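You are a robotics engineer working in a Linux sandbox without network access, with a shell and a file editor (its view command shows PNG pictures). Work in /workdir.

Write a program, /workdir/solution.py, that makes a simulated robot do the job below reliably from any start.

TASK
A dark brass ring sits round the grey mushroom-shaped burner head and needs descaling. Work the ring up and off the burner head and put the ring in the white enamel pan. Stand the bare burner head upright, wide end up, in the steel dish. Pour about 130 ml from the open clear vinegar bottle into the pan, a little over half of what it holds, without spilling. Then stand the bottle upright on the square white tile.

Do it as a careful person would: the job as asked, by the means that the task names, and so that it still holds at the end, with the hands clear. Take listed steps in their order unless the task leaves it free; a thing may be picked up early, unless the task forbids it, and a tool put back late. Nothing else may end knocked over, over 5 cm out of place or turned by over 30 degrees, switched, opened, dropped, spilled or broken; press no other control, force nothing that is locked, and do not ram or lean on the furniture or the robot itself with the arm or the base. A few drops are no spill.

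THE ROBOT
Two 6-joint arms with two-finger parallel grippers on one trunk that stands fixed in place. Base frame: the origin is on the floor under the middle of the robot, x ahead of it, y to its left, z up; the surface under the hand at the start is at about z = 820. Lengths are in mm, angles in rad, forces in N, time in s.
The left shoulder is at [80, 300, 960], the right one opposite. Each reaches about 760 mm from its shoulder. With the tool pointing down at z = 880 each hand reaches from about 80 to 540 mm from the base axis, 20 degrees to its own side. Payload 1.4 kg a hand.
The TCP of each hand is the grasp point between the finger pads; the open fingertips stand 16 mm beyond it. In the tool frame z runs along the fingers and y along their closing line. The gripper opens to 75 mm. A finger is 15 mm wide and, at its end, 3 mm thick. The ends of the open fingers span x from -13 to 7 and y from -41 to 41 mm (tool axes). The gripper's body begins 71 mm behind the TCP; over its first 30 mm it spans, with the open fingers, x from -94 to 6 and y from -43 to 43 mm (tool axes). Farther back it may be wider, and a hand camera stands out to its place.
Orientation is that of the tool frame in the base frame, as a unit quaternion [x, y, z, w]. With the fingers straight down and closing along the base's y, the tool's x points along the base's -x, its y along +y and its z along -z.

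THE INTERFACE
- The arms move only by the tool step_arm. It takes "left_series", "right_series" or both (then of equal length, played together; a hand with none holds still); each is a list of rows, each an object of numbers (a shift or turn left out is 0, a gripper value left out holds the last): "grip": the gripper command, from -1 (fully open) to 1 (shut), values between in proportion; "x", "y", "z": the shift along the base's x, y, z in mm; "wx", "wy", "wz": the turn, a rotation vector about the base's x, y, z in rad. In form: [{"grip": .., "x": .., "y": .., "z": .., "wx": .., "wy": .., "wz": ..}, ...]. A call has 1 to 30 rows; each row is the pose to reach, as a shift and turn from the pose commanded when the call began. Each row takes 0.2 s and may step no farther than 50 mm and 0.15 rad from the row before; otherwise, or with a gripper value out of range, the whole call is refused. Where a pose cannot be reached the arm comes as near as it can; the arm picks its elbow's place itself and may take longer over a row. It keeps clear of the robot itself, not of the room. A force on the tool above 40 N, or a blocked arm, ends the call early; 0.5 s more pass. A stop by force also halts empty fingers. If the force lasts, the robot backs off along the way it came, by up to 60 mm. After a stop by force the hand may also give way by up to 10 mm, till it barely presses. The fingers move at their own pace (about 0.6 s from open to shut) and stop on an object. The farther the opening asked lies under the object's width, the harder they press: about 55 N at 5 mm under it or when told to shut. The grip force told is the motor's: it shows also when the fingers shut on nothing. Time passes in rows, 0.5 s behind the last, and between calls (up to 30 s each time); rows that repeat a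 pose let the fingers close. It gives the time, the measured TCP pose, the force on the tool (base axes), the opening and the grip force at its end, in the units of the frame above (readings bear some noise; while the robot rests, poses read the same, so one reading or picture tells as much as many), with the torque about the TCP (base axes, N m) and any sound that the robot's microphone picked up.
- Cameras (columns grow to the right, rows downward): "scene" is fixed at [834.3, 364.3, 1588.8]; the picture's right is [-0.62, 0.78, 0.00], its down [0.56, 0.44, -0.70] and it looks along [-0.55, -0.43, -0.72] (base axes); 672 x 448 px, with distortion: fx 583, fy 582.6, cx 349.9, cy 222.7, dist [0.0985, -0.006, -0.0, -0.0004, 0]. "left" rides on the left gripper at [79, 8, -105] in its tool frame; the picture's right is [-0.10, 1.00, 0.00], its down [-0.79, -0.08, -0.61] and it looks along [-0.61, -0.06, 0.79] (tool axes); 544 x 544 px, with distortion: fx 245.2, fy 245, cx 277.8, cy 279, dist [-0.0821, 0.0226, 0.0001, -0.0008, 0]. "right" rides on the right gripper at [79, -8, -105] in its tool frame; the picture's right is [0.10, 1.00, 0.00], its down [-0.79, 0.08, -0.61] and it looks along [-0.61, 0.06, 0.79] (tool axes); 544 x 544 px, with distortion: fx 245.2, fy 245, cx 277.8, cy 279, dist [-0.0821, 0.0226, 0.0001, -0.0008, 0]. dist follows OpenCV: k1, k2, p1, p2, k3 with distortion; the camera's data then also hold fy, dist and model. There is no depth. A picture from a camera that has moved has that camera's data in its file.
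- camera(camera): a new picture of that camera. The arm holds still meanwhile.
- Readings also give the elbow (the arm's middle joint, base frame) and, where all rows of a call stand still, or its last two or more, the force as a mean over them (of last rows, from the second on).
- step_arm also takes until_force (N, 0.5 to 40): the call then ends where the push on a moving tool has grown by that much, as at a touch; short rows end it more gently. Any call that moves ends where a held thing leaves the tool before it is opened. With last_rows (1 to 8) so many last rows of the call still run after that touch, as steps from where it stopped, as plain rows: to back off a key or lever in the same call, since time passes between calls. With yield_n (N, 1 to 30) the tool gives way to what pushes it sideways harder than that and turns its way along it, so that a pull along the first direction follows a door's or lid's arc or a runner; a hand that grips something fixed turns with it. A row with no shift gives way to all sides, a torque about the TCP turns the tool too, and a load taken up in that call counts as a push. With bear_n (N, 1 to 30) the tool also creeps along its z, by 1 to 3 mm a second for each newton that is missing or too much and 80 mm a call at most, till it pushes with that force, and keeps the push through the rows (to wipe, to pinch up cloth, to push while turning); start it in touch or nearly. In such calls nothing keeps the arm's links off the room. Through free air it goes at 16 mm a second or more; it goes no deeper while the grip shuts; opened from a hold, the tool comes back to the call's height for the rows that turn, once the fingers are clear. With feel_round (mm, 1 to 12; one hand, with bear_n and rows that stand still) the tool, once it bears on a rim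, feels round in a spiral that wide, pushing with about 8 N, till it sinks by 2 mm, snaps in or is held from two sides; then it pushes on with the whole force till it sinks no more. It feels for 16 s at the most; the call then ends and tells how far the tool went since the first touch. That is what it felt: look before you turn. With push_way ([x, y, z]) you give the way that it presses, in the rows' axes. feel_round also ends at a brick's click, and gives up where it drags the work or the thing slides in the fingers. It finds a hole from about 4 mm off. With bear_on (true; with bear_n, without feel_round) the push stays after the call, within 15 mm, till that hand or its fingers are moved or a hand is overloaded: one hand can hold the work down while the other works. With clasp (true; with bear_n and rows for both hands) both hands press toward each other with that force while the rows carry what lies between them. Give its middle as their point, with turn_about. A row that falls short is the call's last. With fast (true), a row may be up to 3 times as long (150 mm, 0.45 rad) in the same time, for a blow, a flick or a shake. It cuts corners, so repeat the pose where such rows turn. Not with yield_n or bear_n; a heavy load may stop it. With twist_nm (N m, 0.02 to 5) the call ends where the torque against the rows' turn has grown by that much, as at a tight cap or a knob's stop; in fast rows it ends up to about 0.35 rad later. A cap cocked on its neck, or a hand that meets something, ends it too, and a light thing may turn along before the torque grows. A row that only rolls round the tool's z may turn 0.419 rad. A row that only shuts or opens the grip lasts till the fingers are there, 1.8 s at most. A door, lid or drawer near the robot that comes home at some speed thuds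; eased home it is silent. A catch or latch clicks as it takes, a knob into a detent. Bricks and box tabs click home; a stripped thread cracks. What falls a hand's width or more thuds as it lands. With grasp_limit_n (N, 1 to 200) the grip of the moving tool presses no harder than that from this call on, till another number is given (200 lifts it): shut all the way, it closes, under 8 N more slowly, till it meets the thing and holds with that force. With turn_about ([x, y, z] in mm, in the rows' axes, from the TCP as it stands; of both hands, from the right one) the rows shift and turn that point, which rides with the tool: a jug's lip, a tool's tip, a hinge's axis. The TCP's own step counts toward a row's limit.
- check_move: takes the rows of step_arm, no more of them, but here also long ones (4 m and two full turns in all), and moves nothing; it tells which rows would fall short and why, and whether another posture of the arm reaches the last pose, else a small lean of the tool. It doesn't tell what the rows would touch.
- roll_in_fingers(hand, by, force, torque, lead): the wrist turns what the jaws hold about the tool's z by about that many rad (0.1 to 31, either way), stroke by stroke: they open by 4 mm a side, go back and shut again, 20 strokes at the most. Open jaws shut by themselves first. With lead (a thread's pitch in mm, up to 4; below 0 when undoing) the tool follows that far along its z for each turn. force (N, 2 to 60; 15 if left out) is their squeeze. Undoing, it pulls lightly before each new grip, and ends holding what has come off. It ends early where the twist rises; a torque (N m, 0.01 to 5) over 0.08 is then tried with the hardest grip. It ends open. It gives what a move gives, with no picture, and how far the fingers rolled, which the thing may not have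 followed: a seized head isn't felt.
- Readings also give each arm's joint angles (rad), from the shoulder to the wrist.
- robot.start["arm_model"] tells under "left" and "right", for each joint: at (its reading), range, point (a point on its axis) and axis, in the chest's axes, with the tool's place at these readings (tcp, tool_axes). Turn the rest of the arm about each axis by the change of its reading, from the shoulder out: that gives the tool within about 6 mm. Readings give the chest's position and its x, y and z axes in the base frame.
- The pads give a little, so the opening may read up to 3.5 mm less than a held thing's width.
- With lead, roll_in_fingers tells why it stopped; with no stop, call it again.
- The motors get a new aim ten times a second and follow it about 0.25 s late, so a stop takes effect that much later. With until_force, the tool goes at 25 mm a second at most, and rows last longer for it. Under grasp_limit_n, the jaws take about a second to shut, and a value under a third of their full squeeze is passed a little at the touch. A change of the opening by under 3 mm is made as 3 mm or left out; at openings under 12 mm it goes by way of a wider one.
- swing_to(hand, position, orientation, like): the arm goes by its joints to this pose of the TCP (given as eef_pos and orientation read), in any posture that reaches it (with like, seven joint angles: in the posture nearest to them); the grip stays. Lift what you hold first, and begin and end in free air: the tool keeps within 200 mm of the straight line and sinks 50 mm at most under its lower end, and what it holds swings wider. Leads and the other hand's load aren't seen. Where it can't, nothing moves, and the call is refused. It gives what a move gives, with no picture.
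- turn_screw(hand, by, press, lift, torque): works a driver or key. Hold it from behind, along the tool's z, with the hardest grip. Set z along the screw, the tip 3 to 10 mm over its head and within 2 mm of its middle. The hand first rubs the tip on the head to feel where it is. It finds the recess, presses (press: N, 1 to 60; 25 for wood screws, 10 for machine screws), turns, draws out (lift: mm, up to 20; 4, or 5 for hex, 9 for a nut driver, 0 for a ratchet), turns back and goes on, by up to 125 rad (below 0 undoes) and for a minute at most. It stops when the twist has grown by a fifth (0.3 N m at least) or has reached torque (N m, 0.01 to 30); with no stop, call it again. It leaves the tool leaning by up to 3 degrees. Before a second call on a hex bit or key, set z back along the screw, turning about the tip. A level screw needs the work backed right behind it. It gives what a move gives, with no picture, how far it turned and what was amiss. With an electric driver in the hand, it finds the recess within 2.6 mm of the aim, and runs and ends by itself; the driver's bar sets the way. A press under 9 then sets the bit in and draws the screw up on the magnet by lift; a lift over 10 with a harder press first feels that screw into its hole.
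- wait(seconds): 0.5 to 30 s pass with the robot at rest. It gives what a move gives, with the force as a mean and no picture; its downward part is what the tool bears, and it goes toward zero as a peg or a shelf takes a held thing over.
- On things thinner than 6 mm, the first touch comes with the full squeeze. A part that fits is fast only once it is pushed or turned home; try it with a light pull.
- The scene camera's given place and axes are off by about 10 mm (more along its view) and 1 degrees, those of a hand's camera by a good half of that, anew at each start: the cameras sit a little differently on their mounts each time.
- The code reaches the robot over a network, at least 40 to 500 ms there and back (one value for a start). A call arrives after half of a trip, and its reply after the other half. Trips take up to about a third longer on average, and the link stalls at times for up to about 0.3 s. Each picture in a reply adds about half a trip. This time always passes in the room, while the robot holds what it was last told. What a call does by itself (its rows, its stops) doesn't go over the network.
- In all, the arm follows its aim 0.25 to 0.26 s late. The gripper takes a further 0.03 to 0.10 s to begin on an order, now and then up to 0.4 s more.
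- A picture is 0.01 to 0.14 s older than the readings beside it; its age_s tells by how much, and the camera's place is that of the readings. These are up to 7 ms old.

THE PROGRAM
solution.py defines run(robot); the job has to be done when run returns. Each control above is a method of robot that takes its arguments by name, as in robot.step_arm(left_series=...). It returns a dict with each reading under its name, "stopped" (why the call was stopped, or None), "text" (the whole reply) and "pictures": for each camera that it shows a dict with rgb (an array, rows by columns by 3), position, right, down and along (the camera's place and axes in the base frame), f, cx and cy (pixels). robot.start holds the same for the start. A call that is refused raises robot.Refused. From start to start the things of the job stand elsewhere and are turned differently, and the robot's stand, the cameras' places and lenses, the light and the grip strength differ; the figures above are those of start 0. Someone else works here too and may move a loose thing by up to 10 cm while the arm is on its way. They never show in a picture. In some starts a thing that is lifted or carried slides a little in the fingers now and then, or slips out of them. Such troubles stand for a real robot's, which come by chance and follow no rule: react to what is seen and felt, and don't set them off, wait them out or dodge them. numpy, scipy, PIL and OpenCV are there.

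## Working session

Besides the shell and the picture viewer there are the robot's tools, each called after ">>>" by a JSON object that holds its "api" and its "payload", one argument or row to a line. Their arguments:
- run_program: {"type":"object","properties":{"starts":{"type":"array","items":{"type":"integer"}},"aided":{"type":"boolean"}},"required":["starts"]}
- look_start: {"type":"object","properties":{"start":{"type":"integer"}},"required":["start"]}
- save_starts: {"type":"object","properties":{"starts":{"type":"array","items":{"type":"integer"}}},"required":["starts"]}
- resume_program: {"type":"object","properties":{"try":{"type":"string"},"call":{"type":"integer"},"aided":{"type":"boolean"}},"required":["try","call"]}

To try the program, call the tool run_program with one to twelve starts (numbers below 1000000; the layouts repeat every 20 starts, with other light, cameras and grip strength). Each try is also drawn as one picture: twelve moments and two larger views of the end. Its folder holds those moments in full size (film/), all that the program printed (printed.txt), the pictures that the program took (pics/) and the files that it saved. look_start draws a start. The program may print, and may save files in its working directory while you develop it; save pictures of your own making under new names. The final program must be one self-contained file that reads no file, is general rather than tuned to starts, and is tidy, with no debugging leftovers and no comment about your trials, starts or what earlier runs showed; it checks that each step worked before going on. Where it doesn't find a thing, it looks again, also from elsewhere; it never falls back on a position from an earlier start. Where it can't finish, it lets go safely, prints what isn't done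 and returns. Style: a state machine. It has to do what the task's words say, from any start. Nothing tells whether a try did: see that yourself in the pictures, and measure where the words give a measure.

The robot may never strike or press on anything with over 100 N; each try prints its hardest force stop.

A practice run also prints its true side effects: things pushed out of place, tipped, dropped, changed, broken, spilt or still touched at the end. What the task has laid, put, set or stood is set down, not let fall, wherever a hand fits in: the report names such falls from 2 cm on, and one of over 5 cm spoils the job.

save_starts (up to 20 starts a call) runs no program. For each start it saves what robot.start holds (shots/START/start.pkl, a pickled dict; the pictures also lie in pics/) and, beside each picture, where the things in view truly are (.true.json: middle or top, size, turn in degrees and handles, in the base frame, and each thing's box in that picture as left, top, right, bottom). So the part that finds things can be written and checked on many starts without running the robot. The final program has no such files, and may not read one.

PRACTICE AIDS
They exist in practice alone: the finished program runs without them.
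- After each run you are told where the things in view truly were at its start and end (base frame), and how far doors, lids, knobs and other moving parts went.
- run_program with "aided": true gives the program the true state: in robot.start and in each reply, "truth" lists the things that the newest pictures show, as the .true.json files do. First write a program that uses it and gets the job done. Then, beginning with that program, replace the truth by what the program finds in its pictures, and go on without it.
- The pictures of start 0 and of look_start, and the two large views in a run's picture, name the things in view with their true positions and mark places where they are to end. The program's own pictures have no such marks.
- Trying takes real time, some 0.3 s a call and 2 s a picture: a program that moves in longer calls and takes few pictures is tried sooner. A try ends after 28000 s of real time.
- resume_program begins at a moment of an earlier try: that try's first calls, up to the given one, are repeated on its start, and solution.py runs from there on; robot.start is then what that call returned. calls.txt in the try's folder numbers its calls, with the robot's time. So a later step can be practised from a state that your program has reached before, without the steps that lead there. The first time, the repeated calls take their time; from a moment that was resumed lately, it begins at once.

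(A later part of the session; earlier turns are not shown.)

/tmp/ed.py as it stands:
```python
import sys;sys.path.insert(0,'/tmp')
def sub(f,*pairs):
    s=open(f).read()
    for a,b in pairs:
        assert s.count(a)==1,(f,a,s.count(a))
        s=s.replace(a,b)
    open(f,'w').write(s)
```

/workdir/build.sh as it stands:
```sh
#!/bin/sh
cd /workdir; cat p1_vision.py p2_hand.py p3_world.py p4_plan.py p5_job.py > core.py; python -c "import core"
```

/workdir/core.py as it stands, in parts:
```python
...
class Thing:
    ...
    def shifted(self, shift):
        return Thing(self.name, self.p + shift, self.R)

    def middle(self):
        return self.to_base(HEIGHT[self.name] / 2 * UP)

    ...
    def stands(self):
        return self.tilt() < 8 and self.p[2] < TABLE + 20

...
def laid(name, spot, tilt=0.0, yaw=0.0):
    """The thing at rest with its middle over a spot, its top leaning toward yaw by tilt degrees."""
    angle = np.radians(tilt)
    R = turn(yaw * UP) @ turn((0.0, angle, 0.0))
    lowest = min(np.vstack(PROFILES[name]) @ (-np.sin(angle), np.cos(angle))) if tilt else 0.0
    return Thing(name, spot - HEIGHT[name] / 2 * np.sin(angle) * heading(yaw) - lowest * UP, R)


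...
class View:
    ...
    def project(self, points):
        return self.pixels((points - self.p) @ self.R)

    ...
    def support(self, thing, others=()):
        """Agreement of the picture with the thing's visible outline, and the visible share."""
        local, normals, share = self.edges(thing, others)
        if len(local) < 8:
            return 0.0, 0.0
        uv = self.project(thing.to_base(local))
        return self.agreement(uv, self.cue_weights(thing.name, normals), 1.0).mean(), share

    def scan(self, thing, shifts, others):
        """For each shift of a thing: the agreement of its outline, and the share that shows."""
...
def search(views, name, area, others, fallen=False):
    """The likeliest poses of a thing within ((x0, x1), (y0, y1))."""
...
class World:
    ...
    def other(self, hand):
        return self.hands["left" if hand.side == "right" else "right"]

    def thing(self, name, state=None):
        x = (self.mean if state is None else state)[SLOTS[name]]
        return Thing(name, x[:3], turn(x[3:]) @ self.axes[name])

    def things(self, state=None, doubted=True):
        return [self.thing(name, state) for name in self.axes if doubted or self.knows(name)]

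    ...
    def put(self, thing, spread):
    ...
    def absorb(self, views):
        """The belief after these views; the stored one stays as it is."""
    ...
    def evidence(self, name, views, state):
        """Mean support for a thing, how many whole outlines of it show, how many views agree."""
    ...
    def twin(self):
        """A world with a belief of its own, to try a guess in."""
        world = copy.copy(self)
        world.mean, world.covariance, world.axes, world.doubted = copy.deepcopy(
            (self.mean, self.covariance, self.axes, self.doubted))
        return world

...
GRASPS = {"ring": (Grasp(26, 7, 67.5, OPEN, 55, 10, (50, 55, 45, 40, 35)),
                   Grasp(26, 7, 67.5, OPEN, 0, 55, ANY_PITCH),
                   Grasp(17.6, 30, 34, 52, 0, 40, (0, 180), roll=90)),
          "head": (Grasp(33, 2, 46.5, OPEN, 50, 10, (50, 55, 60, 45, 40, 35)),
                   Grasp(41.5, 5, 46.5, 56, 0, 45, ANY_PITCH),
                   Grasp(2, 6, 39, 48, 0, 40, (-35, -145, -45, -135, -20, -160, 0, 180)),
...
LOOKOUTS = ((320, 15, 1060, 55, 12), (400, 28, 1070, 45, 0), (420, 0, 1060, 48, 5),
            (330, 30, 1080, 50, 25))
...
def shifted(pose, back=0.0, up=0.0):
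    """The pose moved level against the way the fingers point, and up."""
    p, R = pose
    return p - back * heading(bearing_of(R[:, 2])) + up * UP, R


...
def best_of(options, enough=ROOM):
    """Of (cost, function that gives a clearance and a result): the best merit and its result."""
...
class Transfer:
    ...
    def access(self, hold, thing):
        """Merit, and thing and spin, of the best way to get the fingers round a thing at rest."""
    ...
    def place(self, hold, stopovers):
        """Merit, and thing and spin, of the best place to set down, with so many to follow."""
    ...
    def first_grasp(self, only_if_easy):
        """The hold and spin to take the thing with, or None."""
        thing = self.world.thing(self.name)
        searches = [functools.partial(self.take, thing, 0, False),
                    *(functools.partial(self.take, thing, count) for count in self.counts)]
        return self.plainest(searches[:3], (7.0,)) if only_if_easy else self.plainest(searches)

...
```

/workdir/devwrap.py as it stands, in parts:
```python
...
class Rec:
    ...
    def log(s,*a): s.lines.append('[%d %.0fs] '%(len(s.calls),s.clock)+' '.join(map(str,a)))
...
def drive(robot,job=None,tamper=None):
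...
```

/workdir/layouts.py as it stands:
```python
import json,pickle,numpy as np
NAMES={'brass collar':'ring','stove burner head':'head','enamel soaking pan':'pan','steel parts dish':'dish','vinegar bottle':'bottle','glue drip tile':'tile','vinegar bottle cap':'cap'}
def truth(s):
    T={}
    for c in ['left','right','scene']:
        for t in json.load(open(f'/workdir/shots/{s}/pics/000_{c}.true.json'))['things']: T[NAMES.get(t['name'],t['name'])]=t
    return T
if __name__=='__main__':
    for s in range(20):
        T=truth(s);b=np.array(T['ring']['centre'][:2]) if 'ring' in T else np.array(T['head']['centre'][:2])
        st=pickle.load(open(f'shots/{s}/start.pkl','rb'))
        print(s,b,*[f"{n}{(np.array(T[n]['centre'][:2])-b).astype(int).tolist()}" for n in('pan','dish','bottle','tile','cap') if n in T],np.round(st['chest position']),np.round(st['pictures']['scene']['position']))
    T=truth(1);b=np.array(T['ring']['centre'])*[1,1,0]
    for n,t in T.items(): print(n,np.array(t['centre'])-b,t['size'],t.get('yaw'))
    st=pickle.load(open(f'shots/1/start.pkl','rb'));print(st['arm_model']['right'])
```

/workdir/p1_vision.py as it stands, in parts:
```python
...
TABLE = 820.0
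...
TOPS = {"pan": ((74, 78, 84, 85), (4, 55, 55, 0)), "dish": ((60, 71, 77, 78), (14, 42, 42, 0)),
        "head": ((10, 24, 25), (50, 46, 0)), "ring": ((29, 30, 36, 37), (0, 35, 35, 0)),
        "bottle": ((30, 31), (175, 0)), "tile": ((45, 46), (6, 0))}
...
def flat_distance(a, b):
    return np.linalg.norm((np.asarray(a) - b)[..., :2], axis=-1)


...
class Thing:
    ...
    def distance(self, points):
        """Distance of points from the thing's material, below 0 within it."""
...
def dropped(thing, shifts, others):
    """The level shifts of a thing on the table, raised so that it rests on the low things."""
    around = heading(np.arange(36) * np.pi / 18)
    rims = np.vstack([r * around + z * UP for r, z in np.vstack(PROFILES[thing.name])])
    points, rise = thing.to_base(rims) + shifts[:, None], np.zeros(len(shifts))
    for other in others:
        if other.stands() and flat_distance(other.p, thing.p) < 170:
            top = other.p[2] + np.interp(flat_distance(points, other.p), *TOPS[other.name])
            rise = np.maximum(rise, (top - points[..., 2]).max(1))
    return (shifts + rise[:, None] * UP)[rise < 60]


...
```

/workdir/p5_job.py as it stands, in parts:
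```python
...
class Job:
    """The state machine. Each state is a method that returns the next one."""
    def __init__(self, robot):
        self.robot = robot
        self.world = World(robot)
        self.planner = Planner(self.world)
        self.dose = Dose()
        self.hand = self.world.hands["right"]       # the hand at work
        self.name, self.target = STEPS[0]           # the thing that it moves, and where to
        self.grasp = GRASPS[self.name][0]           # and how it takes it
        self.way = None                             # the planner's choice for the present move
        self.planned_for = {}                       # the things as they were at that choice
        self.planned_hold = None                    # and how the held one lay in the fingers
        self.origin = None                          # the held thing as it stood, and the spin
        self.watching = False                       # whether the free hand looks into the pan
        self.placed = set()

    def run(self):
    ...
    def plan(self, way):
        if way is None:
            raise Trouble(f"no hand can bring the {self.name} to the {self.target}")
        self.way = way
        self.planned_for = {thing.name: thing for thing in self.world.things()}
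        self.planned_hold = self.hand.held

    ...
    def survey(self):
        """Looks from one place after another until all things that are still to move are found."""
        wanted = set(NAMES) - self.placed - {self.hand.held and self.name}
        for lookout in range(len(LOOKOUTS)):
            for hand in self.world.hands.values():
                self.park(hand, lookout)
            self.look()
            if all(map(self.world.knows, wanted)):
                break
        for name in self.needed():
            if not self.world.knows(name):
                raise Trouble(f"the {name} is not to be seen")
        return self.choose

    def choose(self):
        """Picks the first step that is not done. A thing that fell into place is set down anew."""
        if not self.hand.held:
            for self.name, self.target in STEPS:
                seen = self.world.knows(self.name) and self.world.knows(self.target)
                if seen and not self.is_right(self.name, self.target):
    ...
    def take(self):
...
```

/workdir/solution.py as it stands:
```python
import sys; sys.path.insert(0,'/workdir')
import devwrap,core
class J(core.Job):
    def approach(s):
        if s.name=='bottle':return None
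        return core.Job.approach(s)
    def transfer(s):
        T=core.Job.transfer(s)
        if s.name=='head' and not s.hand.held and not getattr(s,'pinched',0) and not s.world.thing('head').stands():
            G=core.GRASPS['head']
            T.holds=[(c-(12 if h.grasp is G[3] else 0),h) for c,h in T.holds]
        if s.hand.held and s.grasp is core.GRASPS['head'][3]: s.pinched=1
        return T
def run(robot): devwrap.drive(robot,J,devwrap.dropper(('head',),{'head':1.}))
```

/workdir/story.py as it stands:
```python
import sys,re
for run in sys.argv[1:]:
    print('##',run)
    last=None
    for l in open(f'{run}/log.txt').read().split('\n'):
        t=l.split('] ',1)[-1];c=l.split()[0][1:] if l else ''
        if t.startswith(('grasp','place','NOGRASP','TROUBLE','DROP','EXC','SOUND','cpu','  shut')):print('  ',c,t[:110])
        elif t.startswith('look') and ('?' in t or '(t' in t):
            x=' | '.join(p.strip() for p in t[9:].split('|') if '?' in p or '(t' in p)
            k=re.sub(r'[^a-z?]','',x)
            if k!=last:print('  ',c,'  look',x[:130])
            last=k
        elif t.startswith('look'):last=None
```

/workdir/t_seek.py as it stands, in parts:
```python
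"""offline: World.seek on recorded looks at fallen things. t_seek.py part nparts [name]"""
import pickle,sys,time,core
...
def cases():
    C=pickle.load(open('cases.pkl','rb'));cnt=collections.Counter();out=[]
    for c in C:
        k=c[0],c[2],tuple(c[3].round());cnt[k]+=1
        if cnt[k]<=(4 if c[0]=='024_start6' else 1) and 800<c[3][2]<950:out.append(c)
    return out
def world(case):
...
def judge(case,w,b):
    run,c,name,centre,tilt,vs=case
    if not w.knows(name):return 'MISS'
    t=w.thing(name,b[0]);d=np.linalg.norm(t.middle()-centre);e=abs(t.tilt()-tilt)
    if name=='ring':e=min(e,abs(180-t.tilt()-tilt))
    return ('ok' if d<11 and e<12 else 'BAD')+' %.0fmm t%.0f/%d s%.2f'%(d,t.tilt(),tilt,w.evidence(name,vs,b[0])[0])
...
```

```bash
cd /workdir; cat > t_seek2.py <<'E'
from t_seek import *
import rec
want=[('015_start0',134),('016_start7',102),('016_start8',56),('024_start6',63),('024_start6',68),('024_start11',62),('024_start0',63)]
rows=[]
for case in cases():
    if case[:2] not in want:continue
    run,c,name,centre,tilt,vs=case;w=world(case);others=w.things(None,False)
    off=vs[-1].things['pan'].middle()-vs[-1].truth['pan']['centre'];off[2]=0;res=[]
    for yaw in np.arange(0,6.28,.35) if 5<tilt<175 else [0]:
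        t=laid(name,np.r_[centre[:2],820],tilt,yaw);t=t.shifted(centre+off-t.middle())
        a,b=np.sum([v.scan(t,np.zeros((1,3)),others) for v in vs],0);res.append((float((a/(b+.35))[0]),t))
    m,t=max(res,key=lambda r:r[0]);x=w.twin();x.put(t,6.);tr=x.absorb(vs)
    print(run,c,centre,tilt,'scan %.2f'%m,np.round(x.evidence(name,vs,tr[0]),2),[np.round(v.support(x.thing(name,tr[0]),others),2).tolist() for v in vs])
    F=search(vs,name,[(c-140,c+140) for c in w.thing(name).p[:2]],others,True)
    for f in F:
        a,b=np.sum([v.scan(f,np.zeros((1,3)),others) for v in vs],0);print('    ',(f.middle()-centre-off).round(),round(f.tilt()),'%.2f'%(a/(b+.35))[0])
    row=[]
    for v in vs:
        u=v.project(centre+off).astype(int);im=cv2.copyMakeBorder(v.rgb[...,::-1],40,40,40,40,0)[max(u[1],0):max(u[1],0)+80,max(u[0],0):max(u[0],0)+80]
        row.append(cv2.resize(im if im.shape[:2]==(80,80) else np.zeros((80,80,3),np.uint8),(240,240),interpolation=cv2.INTER_CUBIC)[::1 if v.camera=='scene' else -1,::1 if v.camera=='scene' else -1])
    rows.append(np.vstack(row))
cv2.imwrite('v/a.png',np.hstack(rows))
E
python t_seek2.py
```

```text
015_start0 134 [576. 155. 843.] 84 scan 0.28 [0.4 2.  2. ] [[0.66, 0.46], [0.28, 0.96], [0.52, 0.58]]
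     [-1.  3. -0.] 84 0.28
     [-1. -1. -0.] 84 0.26
     [-1. -1. 11.] 60 0.27
     [-1. -1.  7.] 110 0.26
     [ 27. -13.   4.] 84 0.24
016_start7 102 [488. -81. 845.] 180 scan 0.37 [0.6 1.6 2. ] [[0.0, 0.0], [0.57, 0.8], [0.59, 0.79]]
     [-15. -16.  11.] 38 0.26
     [93. 44. 10.] 145 0.25
     [97. 40. 10.] 145 0.22
     [105.  44.  11.] 38 0.19
     [-11. -12.   9.] 20 0.21
016_start8 56 [606.  35. 843.] 84 scan 0.32 [0.4 2.2 2. ] [[0.55, 0.67], [0.23, 0.96], [0.49, 0.56]]
     [108. -60.  11.] 60 0.26
     [108. -64.  12.] 145 0.26
     [108. -56.  12.] 145 0.25
     [112. -48.  12.] 60 0.26
     [112. -48.  11.] 60 0.24
024_start0 63 [492.  45. 845.] 0 scan 0.46 [0.6 2.6 3. ] [[0.64, 0.78], [0.62, 0.9], [0.56, 0.88]]
     [-1. -0.  4.] 0 0.40
     [-1. -0.  0.] 180 0.37
     [7. 8. 9.] 20 0.28
     [-1. -4. 11.] 38 0.27
     [7. 4. 9.] 20 0.26
024_start11 62 [451. 107. 845.] 0 scan 0.44 [0.6 2.1 3. ] [[0.55, 0.62], [0.62, 0.93], [0.63, 0.56]]
     [ 2. -3.  0.] 0 0.42
     [-2. -7.  4.] 0 0.32
     [ -6. -11.   9.] 60 0.30
     [ 6. -3. -3.] 180 0.30
     [-6. -3.  5.] 20 0.28
024_start6 63 [499. 109. 845.] 0 scan 0.45 [0.6 2.4 3. ] [[0.53, 0.62], [0.61, 0.93], [0.61, 0.85]]
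     [0. 0. 4.] 0 0.39
     [0. 0. 0.] 180 0.27
     [4. 0. 9.] 20 0.25
     [-4.  4.  9.] 20 0.25
     [12. -4.  9.] 60 0.24
024_start6 68 [499. 109. 845.] 0 scan 0.49 [0.6 2.3 3. ] [[0.53, 0.62], [0.65, 0.91], [0.67, 0.81]]
     [0. 2. 4.] 0 0.40
     [ 0. -2.  0.] 180 0.29
     [-8.  2.  9.] 20 0.26
     [-8.  2.  9.] 20 0.26
     [ 4. -2.  9.] 20 0.25
```

View /workdir/v/a.png

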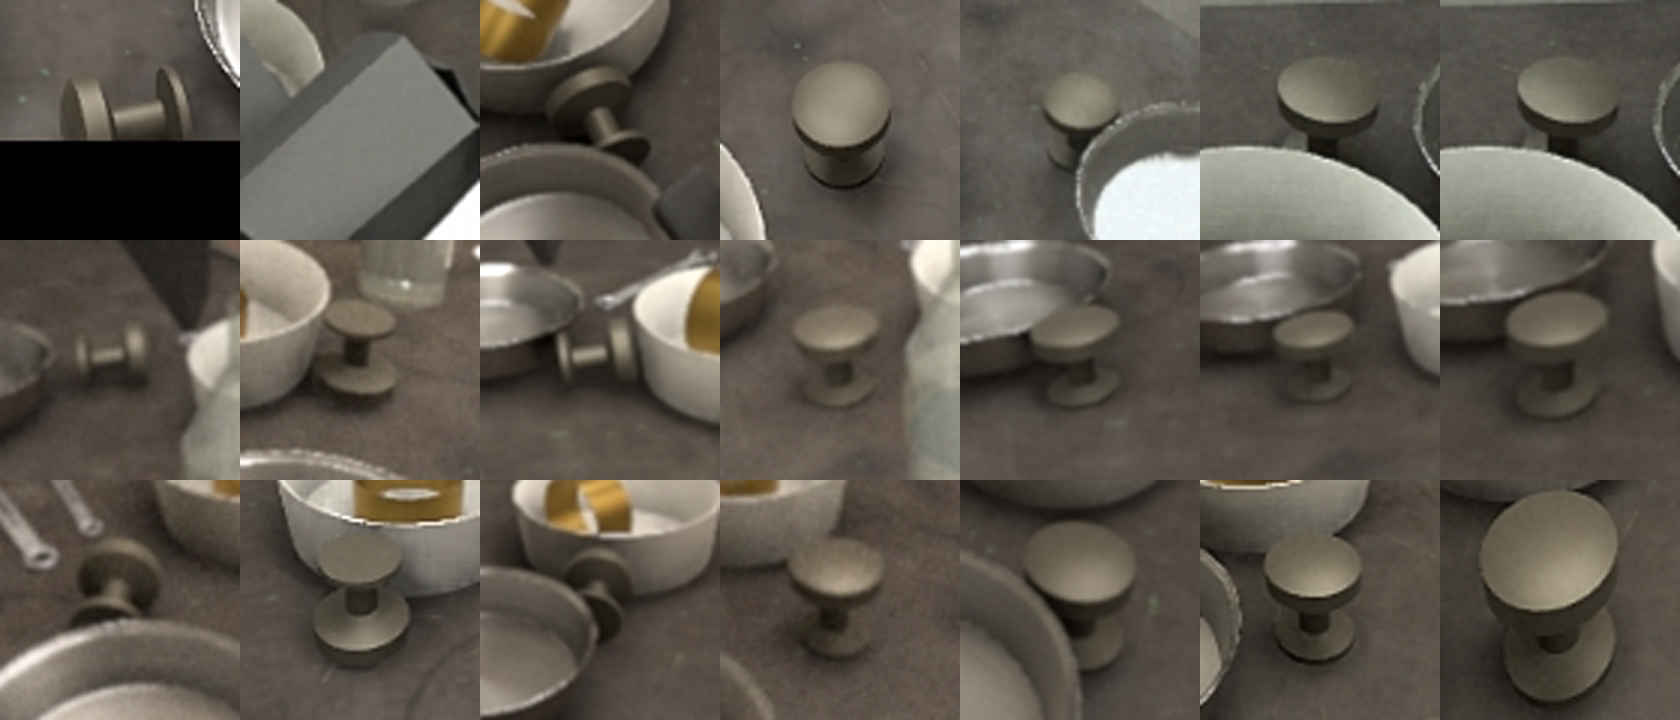

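```bash
cd /workdir; python - <<'E'
import sys;sys.path.insert(0,'/tmp')
from ed import sub
sub('p1_vision.py',("""            rise = np.maximum(rise, (top - points[..., 2]).max(1))
""","""            meets = other.distance(points).min(1) < -2.5
            rise = np.maximum(rise, meets * (top - points[..., 2]).max(1))
"""),("""            top = other.p[2] + np.interp(flat_distance(points, other.p), *TOPS[other.name])
""","""            top = other.p[2] + np.interp(flat_distance(points, other.p), *TOPS[other.name],
                                         right=TABLE - other.p[2])
"""))
sub('t_seek.py',("t=w.thing(name,b[0]);d=np.linalg.norm(t.middle()-centre)","t=w.thing(name,b[0]);off=(vs[-1].things['pan'].middle()-vs[-1].truth['pan']['centre'])*[1,1,0];d=np.linalg.norm(t.middle()-centre-off)"),("d<11","d<6"))
E
./build.sh; cat > seek.sh <<'E'
export OMP_NUM_THREADS=1 OPENBLAS_NUM_THREADS=1; (python t_seek.py 0 2 $1 > /tmp/a.txt 2>&1 & python t_seek.py 1 2 $1 > /tmp/b.txt 2>&1; wait); cat /tmp/a.txt /tmp/b.txt
E
sh seek.sh
```

```text
Still running in the background as job /tmp/bash_jobs.1000/4bba2607bf68 (pid 8474).
```

```bash
cat /tmp/a.txt /tmp/b.txt
```

```text
015_start0 134 head MISS 65s
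015_start7 100 head BAD 9mm t84/84 s0.58 18s
016_start10 133 head BAD 6mm t16/9 s0.56 26s
016_start8 56 head MISS 55s
good 26 of 30 cpu each 20.6
015_start0 108 head ok 2mm t82/84 s0.47 25s
good 30 of 30 cpu each 14.6
```

```bash
cd /workdir; python - <<'E'
import sys;sys.path.insert(0,'/tmp')
from ed import sub
sub('p5_job.py',
("""        self.watching = False                       # whether the free hand looks into the pan
""","""        self.watching = False                       # whether the free hand looks into the pan
        self.first_lookout = 0                      # from where the next survey begins
"""),
("""        for lookout in range(len(LOOKOUTS)):
            for hand in self.world.hands.values():
""","""        lookouts, self.first_lookout = np.roll(range(len(LOOKOUTS)), -self.first_lookout), 0
        for lookout in lookouts:
            for hand in self.world.hands.values():
"""))
E
grep -n "def plan(" -A8 p5_job.py | head -12; sed -n 1,243p p2_hand.py | sed -n '95,243p'
```

```text
129:    def plan(self, way):
130-        if way is None:
131-            raise Trouble(f"no hand can bring the {self.name} to the {self.target}")
132-        self.way = way
133-        self.planned_for = {thing.name: thing for thing in self.world.things()}
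134-        self.planned_hold = self.hand.held
135-
136-    def plan_holds(self, needed):
137-        """Whether the needed thing is still seen, and all things are as they were planned for."""
        swivel = angle_about(yaw, roll, Q @ roll)
        twist = angle_about(roll, across, turn(-swivel * yaw) @ Q @ across)
        upper, fore = elbow - shoulder, wrist - elbow
        chord = wanted - turn(pitch * across) @ (centre - wrist) - shoulder
        a, b, c = np.linalg.norm([upper, fore, chord], axis=1)
        bend = np.arccos(np.clip((c * c - a * a - b * b) / (2 * a * b), -1, 1)) - self.bend
        lift = angle_about(across, upper + turn(bend * across) @ fore, chord)
        q = self.rest + (swing, lift, bend, pitch - lift - bend, swivel, twist)
        q = (q - self.range[:, 0]) % (2 * np.pi) + self.range[:, 0]
        return q if np.all(q < self.range[:, 1]) else None

    def sag(self, q, weight):
        """How far the joints give way under a weight in the hand."""
        p, _, points, axes = self.chain(q)
        return -weight * np.cross(axes, p - points)[:, 2] / STIFFNESS


class Hand:
    """One arm with its gripper. Its poses are the true ones, as far as the cameras tell."""

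    def __init__(self, robot, side, on_reply):
        self.robot, self.side, self.on_reply = robot, side, on_reply
        self.sign = 1.0 if side == "left" else -1.0
        self.arm = Arm(robot.start["arm_model"][side], np.array(robot.start["chest position"]))
        self.base = self.arm.points[0] * [1, 1, 0]
        self.error = np.zeros(9)    # true minus read: six joint angles and a shift
        self.mount = None           # the camera's pose in the tool frame
        self.held = None            # the thing in the fingers, in the tool frame
        self.weight = 0.0           # the load that the commands allow for
        self.read(robot.start)
        self.aim = self.q           # joint angles of the commanded pose
        self.lean = np.zeros(6)     # side of its friction band that each joint was pushed to

    def read(self, reply):
        self.q = np.array(reply[self.side + "_joint angles"], float)[self.arm.used]
        self.width = reply[self.side + "_grip_width"]

    def pose_at(self, q, error):
        p, R = self.arm.pose(q + error[:6])
        return p + error[6:], R

    def pose(self):
        return self.pose_at(self.q, self.error)

    def joints(self, pose):
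        """The readings at which the tool truly has this pose, or None."""
        q = self.arm.solve((pose[0] - self.error[6:], pose[1]))
        return None if q is None else q - self.error[:6]

    def reaches(self, pose):
        """Whether the tool can have this pose with some range to spare."""
        q, (low, high) = self.joints(pose), self.arm.range.T
        return q is not None and np.all((q > low + SPARE) & (q < high - SPARE))

    def bearing(self, point):
        return bearing_of(point - self.base)

    def station(self, radius, inward, z, pitch, swivel=0.0):
        """A pose given about the arm's own base, with angles in degrees toward the middle."""
        bearing, swivel = -self.sign * np.radians([inward, swivel])
        return (self.base + radius * heading(bearing) + z * UP,
                tool_axes(bearing + swivel, np.radians(pitch)))

    def finger_points(self, width):
        points = np.vstack([spaced(edge, 6.0) for edge in FINGER_EDGES]) + [0, width / 2, 0]
        return [points, points * [1, -1, 1]]

    def balls(self, width, held):
        """Centres in the tool frame and radii of balls that stand for the hand and its load."""
        camera = np.array([82.0, 8 * self.sign, -111.0])
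        between_tips = spaced([(0, -width / 2, 16), (0, width / 2, 16)], 6.0)
        groups = [(np.vstack([*self.finger_points(width), between_tips, BODY]), 0.0),
                  (camera[None], 20.0),
                  (spaced([(10, 0, -125), camera], 20.0), 10.0),
                  (spaced([(-44, 0, -110), (-44, 0, -190)], 27.0), 40.0)]
        if held:
            radius, rim = RADIUS[held.name], heading(np.arange(12) * np.pi / 6)
            circles = [(radius, 0), (radius, HEIGHT[held.name])] if held.name != "bottle" else [
                (radius, 0), (radius, 40), (radius, 80), (radius, 115), (13, 152), (13, 175)]
            groups.append((held.to_base(np.vstack([r * rim + z * UP for r, z in circles])), 0.0))
        return (np.vstack([points for points, _ in groups]),
                np.concatenate([np.full(len(points), radius) for points, radius in groups]))

    def link_points(self, q):
        return spaced(self.arm.chain(q)[2][1:5], 40.0)

    def follow(self, poses, weight=None, trimmed=False):
        """Moves through the poses, one a row, leading each joint by its friction and load.

        A trimmed move also keeps whatever further lead the joints have at its start.
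        """
        weight = self.weight if weight is None else weight
        q, lean, aims = self.q, self.lean, [self.aim]
        bias = trimmed * (self.aim - q - STICTION * lean + self.arm.sag(q, self.weight))
        for k, pose in enumerate(poses):
            before, q = q, self.joints(pose)
            if q is None:
                raise Trouble(f"the {self.side} hand cannot reach its aim")
            lean = np.where(abs(q - before) > 0.001, np.sign(q - before), lean)
            load = np.interp(k + 1, (0, min(4, len(poses))), (self.weight, weight))
            aim = q + STICTION * lean - self.arm.sag(q, load) + bias
            shift, angle = gap(self.arm.pose(aims[-1]), self.arm.pose(aim))
            aims.extend(np.linspace(aims[-1], aim, 2 + int(max(shift / 42, angle / 0.12)))[1:])
        self.lean, self.weight = lean, weight
        for first in range(1, len(aims), 30):
            p0, R0 = self.arm.pose(self.aim)
            self.send([dict(zip(("x", "y", "z", "wx", "wy", "wz"),
                                map(float, np.r_[p - p0, turn_vector(R @ R0.T)])))
                       for p, R in map(self.arm.pose, aims[first:first + 30])])
            self.aim = aims[first:first + 30][-1]

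    def send(self, rows, **options):
        try:
            reply = self.robot.step_arm(**{self.side + "_series": rows}, **options)
        except self.robot.Refused as refusal:
            raise Trouble(f"a move was refused: {refusal}") from refusal
        self.on_reply(reply)
        if reply["stopped"]:
            # The command is now where the arm stopped, and a load has drawn the arm below that.
            sag = self.arm.sag(self.q, self.weight if self.width > 10 else 0.0)
            self.lean = np.clip(sag / STICTION, -1, 1)
            self.aim = self.q + STICTION * self.lean - sag
            raise Trouble(reply["stopped"])

    def glide(self, waypoints, speed=120.0, weight=None):
        """Moves in straight lines, easing in and out of each waypoint."""
        poses, start = [], self.pose()
        for goal in waypoints:
            count = 2 + int(span(start, goal) / (0.2 * speed))
            shares = (1 - np.cos(np.pi * np.arange(1, count + 1) / count)) / 2
            poses += [between(start, goal, share) for share in shares]
            start = goal
        self.follow(poses, weight)

    def settle(self, pose, tolerance=1.5):
        """Corrects what the soft joints have left of a move."""
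        for _ in range(4):
            shift, angle = gap(self.pose(), pose)
            if max(shift, 120 * angle) < tolerance:
                return
            self.follow([between(self.pose(), pose, 0.6), pose], trimmed=True)

    def shut(self):
        self.send([{"grip": 1.0}] * 2, grasp_limit_n=SQUEEZE)

    def open(self, width):
        self.held = None
        if abs(self.width - width) > 3:
            self.send([{"grip": 1 - 2 * width / OPEN}] * 2)
```

```bash
cd /workdir; python - <<'E'
import sys;sys.path.insert(0,'/tmp')
from ed import sub
sub('p5_job.py',
("""        lookouts, self.first_lookout = np.roll(range(len(LOOKOUTS)), -self.first_lookout), 0
        for lookout in lookouts:
""","""        for lookout in np.roll(range(len(LOOKOUTS)), -self.first_lookout):
"""),
("# from where the next survey begins","# where a survey begins"),
("""            return self.choose
        self.plan(way)
        self.hand, self.grasp, _ = way[0]
""","""            return self.choose
        if way is None:     # it may have been misjudged: it is to be found anew, from elsewhere
            self.world.doubted.add(self.name)
            self.first_lookout += 1
        self.plan(way)
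        self.hand, self.grasp, _ = way[0]
"""))
E
./build.sh
cat > dev_pinch.py <<'E'
import sys; sys.path.insert(0,'/workdir')
import devwrap,core,functools
G=core.GRASPS['head']
class J(core.Job):
    phase=0
    def approach(s):
        if s.name=='bottle':return None
        return core.Job.approach(s)
    def release(s):
        if s.name=='head':s.phase+=1
        return core.Job.release(s)
    def transfer(s):
        T=core.Job.transfer(s)
        if s.name=='head' and s.phase==0:
            side=[(c,p) for c,p in T.stopovers if not p.stands()]
            T.stopovers=side;T.counts=(1,2);T.holds=[(c,h) for c,h in T.holds]
            T.first_grasp=lambda only_if_easy:T.take(s.world.thing('head'),1)[1]
        if s.name=='head' and s.phase==1 and not s.hand.held:
            all_=T.holds;T2=core.Job.transfer(s);P=[(c,h) for c,h in all_ if h.grasp is G[3]];t=s.world.thing('head')
            def fg(only_if_easy):
                def option(h):
                    m,way=T2.access(h,t)
                    return (min(m,max(T2.place(h,k)[0] for k in range(3))),(h,way[1])) if way else (m,None)
                r=core.best_of([(c,functools.partial(option,h)) for c,h in P]);s.R.log('grasp PINCH',r[0],t.middle(),t.tilt())
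                return r[1] or T2.first_grasp(False)
            T.first_grasp=fg
        return T
def run(robot): devwrap.drive(robot,J)
E
cp dev_pinch.py solution.py
```

```text
(no output)
```

>>> {"api": "run_program", "payload": {
  "starts": [0,11,17],
  "aided": true
}}

```text
start 0: the program ran to its end; ended at 223 s after 189 calls; force stops 0; side effects: none; picture: runs/025_start0/film.png
truly, at the start (base frame, mm): brass collar middle [500.0, 0.0, 837.0], turned -90.0 degrees; enamel soaking pan middle [630.0, 10.0, 848.0], turned -90.0 degrees; stove burner head middle [500.0, 0.0, 845.0], turned -90.0 degrees; steel parts dish middle [464.0, 202.0, 841.0], turned -96.0 degrees; vinegar bottle middle [452.0, -110.0, 907.0], turned -109.0 degrees; glue drip tile middle [443.0, -213.0, 823.0], turned -93.0 degrees; vice jaw middle [418.0, 480.0, 890.0], slid to 0.0 (shut 0.0, open 80.0); vinegar bottle cap middle [560.0, -250.0, 827.0], turned -90.0 degrees; vice screw bar middle [343.0, 480.0, 866.0], turned to 0.0 degrees (shut 0.0, open 200.0); filler cap middle [713.0, -353.0, 968.0], turned -90.0 degrees; pressure lantern middle [790.0, -350.0, 1052.0], turned -90.0 degrees; plywood work stand middle [800.0, -369.0, 852.0], turned -84.0 degrees; lantern bail middle [820.0, -392.0, 1003.0], turned to -0.0 degrees (shut 0.0, open 160.0)
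truly, at the end (base frame, mm): brass collar middle [633.0, 11.0, 841.0], turned -100.0 degrees; enamel soaking pan middle [630.0, 10.0, 848.0], turned -90.0 degrees; stove burner head middle [464.0, 203.0, 859.0], turned -59.0 degrees; steel parts dish middle [464.0, 202.0, 841.0], turned -96.0 degrees; vinegar bottle middle [452.0, -110.0, 907.0], turned -109.0 degrees; glue drip tile middle [443.0, -213.0, 823.0], turned -93.0 degrees; vinegar bottle cap middle [560.0, -250.0, 827.0], turned -90.0 degrees; vice jaw middle [418.0, 480.0, 890.0], slid to 0.0 (shut 0.0, open 80.0); vice screw bar middle [343.0, 480.0, 866.0], turned to 0.0 degrees (shut 0.0, open 200.0); filler cap middle [713.0, -353.0, 968.0], turned -90.0 degrees; looped generator tube middle [780.0, -354.0, 1069.0], turned -90.0 degrees; half-inch spanner middle [742.0, 170.0, 823.0], turned 1.0 degrees; generator jam nut middle [792.0, -356.0, 1023.0], turned to 0.0 degrees (shut 0.0, open 1440.0); lantern mantle middle [801.0, -326.0, 1089.0], turned -90.0 degrees
truly, parts that move: vice jaw slides from 0 (shut) to 80 (open) mm: 0 at the start, 0 to 0 on the way, 0 at the end; vice screw bar turns from 0 (shut) to 200 (open) degrees: 0 at the start, 0 to 0 on the way, 0 at the end; lantern bail turns from 0 (shut) to 160 (open) degrees: -0 at the start, -0 to -0 on the way, -0 at the end; generator jam nut turns from 0 (shut) to 1440 (open) degrees: 0 at the start, 0 to 0 on the way, 0 at the end; left mantle holder turns from 0 (shut) to 8 (open) degrees: 0 at the start, 0 to 0 on the way, 0 at the end

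start 11: the program ran to its end; ended at 227 s after 168 calls; force stops 0; side effects: none; picture: runs/025_start11/film.png
truly, at the start (base frame, mm): brass collar middle [450.0, 0.0, 837.0], turned -90.0 degrees; enamel soaking pan middle [580.0, 10.0, 848.0], turned -90.0 degrees; stove burner head middle [450.0, 0.0, 845.0], turned -90.0 degrees; steel parts dish middle [451.0, 207.0, 841.0], turned 169.0 degrees; vinegar bottle middle [573.0, -129.0, 907.0], turned 132.0 degrees; glue drip tile middle [375.0, -160.0, 823.0], turned -64.0 degrees; vinegar bottle cap middle [510.0, -250.0, 827.0], turned -90.0 degrees; vice jaw middle [368.0, 480.0, 890.0], slid to 0.0 (shut 0.0, open 80.0); vice screw bar middle [293.0, 480.0, 866.0], turned to 0.0 degrees (shut 0.0, open 200.0); filler cap middle [663.0, -353.0, 968.0], turned -90.0 degrees; half-inch spanner middle [692.0, 170.0, 823.0], turned 1.0 degrees; three-eighths spanner middle [692.0, 120.0, 823.0], turned -6.0 degrees; pressure lantern middle [740.0, -350.0, 1052.0], turned -90.0 degrees; plywood work stand middle [750.0, -369.0, 852.0], turned -84.0 degrees; looped generator tube middle [730.0, -354.0, 1069.0], turned -90.0 degrees; fuel valve wheel middle [754.0, -426.0, 989.0], turned to 0.0 degrees (shut 0.0, open 180.0)
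truly, at the end (base frame, mm): brass collar middle [578.0, 8.0, 841.0], turned -86.0 degrees; enamel soaking pan middle [580.0, 10.0, 848.0], turned -90.0 degrees; stove burner head middle [453.0, 206.0, 859.0], turned -49.0 degrees; steel parts dish middle [451.0, 207.0, 841.0], turned 169.0 degrees; vinegar bottle middle [573.0, -129.0, 907.0], turned 132.0 degrees; glue drip tile middle [375.0, -160.0, 823.0], turned -64.0 degrees; vinegar bottle cap middle [510.0, -250.0, 827.0], turned -90.0 degrees; vice jaw middle [368.0, 480.0, 890.0], slid to 0.0 (shut 0.0, open 80.0); vice screw bar middle [293.0, 480.0, 866.0], turned to 0.0 degrees (shut 0.0, open 200.0); filler cap middle [663.0, -353.0, 968.0], turned -90.0 degrees; looped generator tube middle [730.0, -354.0, 1069.0], turned -90.0 degrees; lantern mantle middle [751.0, -326.0, 1089.0], turned -90.0 degrees; generator jam nut middle [742.0, -356.0, 1023.0], turned to 0.0 degrees (shut 0.0, open 1440.0); left mantle holder middle [751.0, -328.0, 1112.0], turned to 0.0 degrees (shut 0.0, open 8.0); half-inch spanner middle [692.0, 170.0, 823.0], turned 1.0 degrees; three-eighths spanner middle [692.0, 120.0, 823.0], turned -6.0 degrees
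truly, parts that move: vice jaw slides from 0 (shut) to 80 (open) mm: 0 at the start, 0 to 0 on the way, 0 at the end; vice screw bar turns from 0 (shut) to 200 (open) degrees: 0 at the start, 0 to 0 on the way, 0 at the end; fuel valve wheel turns from 0 (shut) to 180 (open) degrees: 0 at the start, 0 to 0 on the way, 0 at the end; lantern bail turns from 0 (shut) to 160 (open) degrees: -0 at the start, -0 to -0 on the way, -0 at the end; left mantle holder turns from 0 (shut) to 8 (open) degrees: 0 at the start, 0 to 0 on the way, 0 at the end; generator jam nut turns from 0 (shut) to 1440 (open) degrees: 0 at the start, 0 to 0 on the way, 0 at the end; right mantle holder turns from 0 (shut) to 8 (open) degrees: -0 at the start, -0 to -0 on the way, -0 at the end
lift: stopped in row 8 (left hand): the held thing left the tool; the commanded pose is now the measured one

start 17: the program ran to its end; ended at 225 s after 192 calls; force stops 0; side effects: none; picture: runs/025_start17/film.png
truly, at the start (base frame, mm): brass collar middle [500.0, -50.0, 837.0], turned -90.0 degrees; enamel soaking pan middle [630.0, -40.0, 848.0], turned -90.0 degrees; stove burner head middle [500.0, -50.0, 845.0], turned -90.0 degrees; steel parts dish middle [531.0, 151.0, 841.0], turned -72.0 degrees; vinegar bottle middle [599.0, -168.0, 907.0], turned 2.0 degrees; glue drip tile middle [443.0, -183.0, 823.0], turned -115.0 degrees; vice jaw middle [418.0, 430.0, 890.0], slid to 0.0 (shut 0.0, open 80.0); vinegar bottle cap middle [560.0, -300.0, 827.0], turned -90.0 degrees; vice screw bar middle [343.0, 430.0, 866.0], turned to 0.0 degrees (shut 0.0, open 200.0); three-eighths spanner middle [742.0, 70.0, 823.0], turned -6.0 degrees; filler cap middle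 [713.0, -403.0, 968.0], turned -90.0 degrees; steel stove plate middle [900.0, 280.0, 824.0], turned -96.0 degrees; pressure lantern middle [790.0, -400.0, 1052.0], turned -90.0 degrees; plywood work stand middle [800.0, -419.0, 852.0], turned -84.0 degrees; hard foam pad middle [830.0, -178.0, 840.0], turned -90.0 degrees
truly, at the end (base frame, mm): brass collar middle [629.0, -42.0, 841.0], turned -96.0 degrees; enamel soaking pan middle [630.0, -40.0, 848.0], turned -90.0 degrees; stove burner head middle [529.0, 150.0, 859.0], turned -40.0 degrees; steel parts dish middle [531.0, 151.0, 841.0], turned -72.0 degrees; vinegar bottle middle [599.0, -168.0, 907.0], turned 2.0 degrees; glue drip tile middle [443.0, -183.0, 823.0], turned -115.0 degrees; vice jaw middle [418.0, 430.0, 890.0], slid to 0.0 (shut 0.0, open 80.0); vice screw bar middle [343.0, 430.0, 866.0], turned to 0.0 degrees (shut 0.0, open 200.0); vinegar bottle cap middle [560.0, -300.0, 827.0], turned -90.0 degrees; filler cap middle [713.0, -403.0, 968.0], turned -90.0 degrees
truly, parts that move: vice jaw slides from 0 (shut) to 80 (open) mm: 0 at the start, 0 to 0 on the way, 0 at the end; vice screw bar turns from 0 (shut) to 200 (open) degrees: 0 at the start, 0 to 0 on the way, 0 at the end
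set_down: the right hand cannot reach its aim
```

```bash
cd /workdir; python story.py runs/025_start0 runs/025_start11 runs/025_start17 | cut -c1-120; grep -B8 -A12 "cannot reach" runs/025_start17/log.txt | cut -c1-200
```

```text
## runs/025_start0
   6 grasp ring [497.8  -2.6 837.5] t0 left g0 p50 sw20
   19   shut 66.2
   23 place (array([627.1,   6. , 841.5]), 0)
   54   shut 47.0
   58 place (array([438.2,  54.8, 842.7]), 84)
   73   look head -2-2(t83/84 z-2) 70:9/-/61:9
   77 grasp PINCH 12.733927694413774 [439.5  53.5 841.6] 82.83438146393709
   94   shut 49.5
   98 place (array([438.4,  55.4, 842.7]), 84)
   111   look head -3-3(t79/84 z-1) 71:4/60:7/40:9
   115 grasp head [445.2  53.9 841.7] t79 left g1 p135 sw84
   131   shut 47.0
   135 place (array([438.1,  55.9, 845. ]), 0)
   153 grasp head [437.2  57.3 845. ] t0 left g0 p50 sw20
   167   shut 46.2
   171 place (array([461.8, 199. , 859. ]), 0)
   189 cpu 34
## runs/025_start11
   6 grasp ring [450.6  -1.  837.5] t0 right g0 p50 sw-10
   21   shut 67.9
   25 place (array([581.5,  12.4, 841.5]), 0)
   57   shut 46.8
   58 TROUBLE stopped in row 8 (left hand): the held thing left the tool; the commanded pose is now the measured one
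   76   shut 47.2
   80 place (array([379.9,  82.3, 842.7]), 84)
   92   look head +2+1(t83/84 z-1) 68:8/-/60:9
   96 grasp PINCH 13.817670449246304 [379.   82.1 842.3] 83.4225438792059
   110   shut 49.5
   114 place (array([379.5,  82.2, 842.7]), 84)
   126   look head +2+1(t81/84 z-0) 61:7/62:8/52:9
   130 grasp head [379.8  82.  842.9] t82 left g1 p45 sw92
   146   shut 47.2
   150 place (array([451.7, 208.9, 859. ]), 0)
   168 cpu 51
## runs/025_start17
   6 grasp ring [504.8 -45.8 837.5] t0 right g0 p50 sw0
   18   shut 68.4
   22 place (array([636.6, -31. , 841.5]), 0)
   56   shut 46.8
   60 place (array([452.5,  65.4, 842.7]), 84)
   72   look head +6+9(t84/84 z-1) 64:8/-/65:9
   76 grasp PINCH -6.055773111923586 [454.7  66.9 842.5] 83.57625910880834
   90   shut 49.4
   94 place (array([452.3, -54.2, 842.7]), 84)
   106   look head +8+9(t81/84 z-0) 60:8/56:8/54:9
   110 grasp head [450.1 -54.5 841.9] t81 right g1 p45 sw50
   126   shut 46.8
   130 place (array([534.8, 160.1, 859. ]), 0)
   135 TROUBLE the right hand cannot reach its aim
   139 place (array([452.1,  66.6, 845. ]), 0)
   155 grasp head [451.5  66.3 845. ] t0 right g0 p40 sw0
   172   shut 46.0
   176 place (array([535.5, 160.5, 859. ]), 0)
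   192 cpu 40
[130 157s] hold head w 46.8 p [28.8 -0.1 34.2] axis 42.8 0.1 tilt 83.4 sup 0.55 err [ 7.1  9.8 -1.7] true tilt 83
[130 157s] == choose head
[130 157s] == carry head
[130 157s] place (array([534.8, 160.1, 859. ]), 0)
[132 167s]   glide r 2 [530.9 156.2 928.3] err [-0.8 -1.6  0.8] [-0.3  0.3 -0.1]
[135 167s] look slr pan +6+11 87:10/28:4/90:2 | tile +9+10 92:10/93:10/- | dish +5+10 67:6/79:8/76:9 | bottle +8+11 40:8/54:3/- | ring +7+12 86:10/-/-
[135 167s] hold head w 46.8 p [27.8 -0.  32.8] axis 46.5 -0.3 tilt 9.0 sup 0.52 err [4.4 9.4 0.7] true tilt 6
[135 167s] == set_down head
[135 167s] TROUBLE the right hand cannot reach its aim
[135 167s] == recover head
[136 169s]   glide r 1 [528.6 151.8 950. ] err [-0.9 -1.3 -9.3] [-0.9  0.8 -0.1]
[139 169s] look slr pan +6+11 87:10/52:4/92:2 | tile +9+10 92:10/91:10/- | dish +5+10 70:6/78:9/84:9 | bottle +8+11 41:8/50:2/- | ring +7+12 86:10/-/-
[139 169s] hold head w 46.8 p [27.8 -0.1 32.6] axis 46.2 -0.3 tilt 7.6 sup 0.49 err [3.9 9.4 0.6] true tilt 4
[139 169s] == choose head
[139 169s] == carry head
[139 169s] place (array([452.1,  66.6, 845. ]), 0)
[140 173s]   glide r 2 [450.1  65.1 912.8] err [-0.2 -1.9 -7.5] [-0.9  0.5 -0. ]
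[143 173s] look slr pan +7+12 87:10/70:6/83:6 | tile +10+10 92:10/90:3/- | dish +5+9 78:8/77:10/68:5 | bottle +9+12 42:8/-/- | ring +7+12 86:10/91:6/80:3
[143 173s] hold head w 46.8 p [29.1 -0.2 33.2] axis 43.4 -0.1 tilt 3.4 sup 0.51 err [6.3 8.3 0.3] true tilt 4
[143 173s] == set_down head
[144 175s]   glide r 1 [448.8  63.5 876. ] err [-0.3 -1.5  1. ] [-0.4 -0.1  0. ]
```

```bash
cd /workdir; ./build.sh; cp core.py solution.py; cp core.py old/core_026.py; awk 'length>100' solution.py; python -m pyflakes solution.py 2>&1 | head; grep -n -i "start\b\|trial\|run[s ]\|debug\|todo" solution.py | head -30; python t_plan.py | grep -c "goal.*goal.*goal"
```

```text
python3.13: No module named pyflakes
169:        start = self.to_local(points)
170:        way = self.to_local(eye) - start
172:        nearest = -(start * way)[:, :2].sum(1) / np.maximum((way[:, :2] ** 2).sum(1), 1e-9)
175:            at_foot, at_top = (z[0] - start[:, 2]) / rise, (z[-1] - start[:, 2]) / rise
178:            closest = start + way * np.clip(nearest, first, last)[:, None]
182:                leaves = flat_distance(start + way * at_top[:, None], 0)
183:                by_wall = (start[:, 2] < z[-1]) & ((at_top < 0) | (leaves > r[-1] - 2 - margin))
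184:                hit = np.where(flat_distance(start, 0) < r[-1] - 4, by_wall, hit)
560:def between(start, goal, share):
561:    (p0, R0), (p1, R1) = start, goal
570:def gap(start, goal):
572:    return np.linalg.norm(goal[0] - start[0]), np.linalg.norm(turn_vector(goal[1] @ start[1].T))
575:def span(start, goal):
577:    shift, angle = gap(start, goal)
643:        self.arm = Arm(robot.start["arm_model"][side], np.array(robot.start["chest position"]))
649:        self.read(robot.start)
709:        A trimmed move also keeps whatever further lead the joints have at its start.
746:        poses, start = [], self.pose()
748:            count = 2 + int(span(start, goal) / (0.2 * speed))
750:            poses += [between(start, goal, share) for share in shares]
751:            start = goal
801:            view = View(side, robot.start["pictures"][side])
802:            R = Rotation.from_quat(robot.start[side + "_orientation"]).as_matrix()
803:            self.given_mount[side] = ((view.p - robot.start[side + "_eef_pos"]) @ R, R.T @ view.R)
956:            trials = []
960:                trial = world.absorb(views)
961:                support, seen, agreeing = world.evidence(name, views, trial[0])
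964:                    trials.append((support * seen / (seen + 0.35), found, trial))
965:            if trials:
966:                _, found, trial = max(trials, key=lambda entry: entry[0])
20
```

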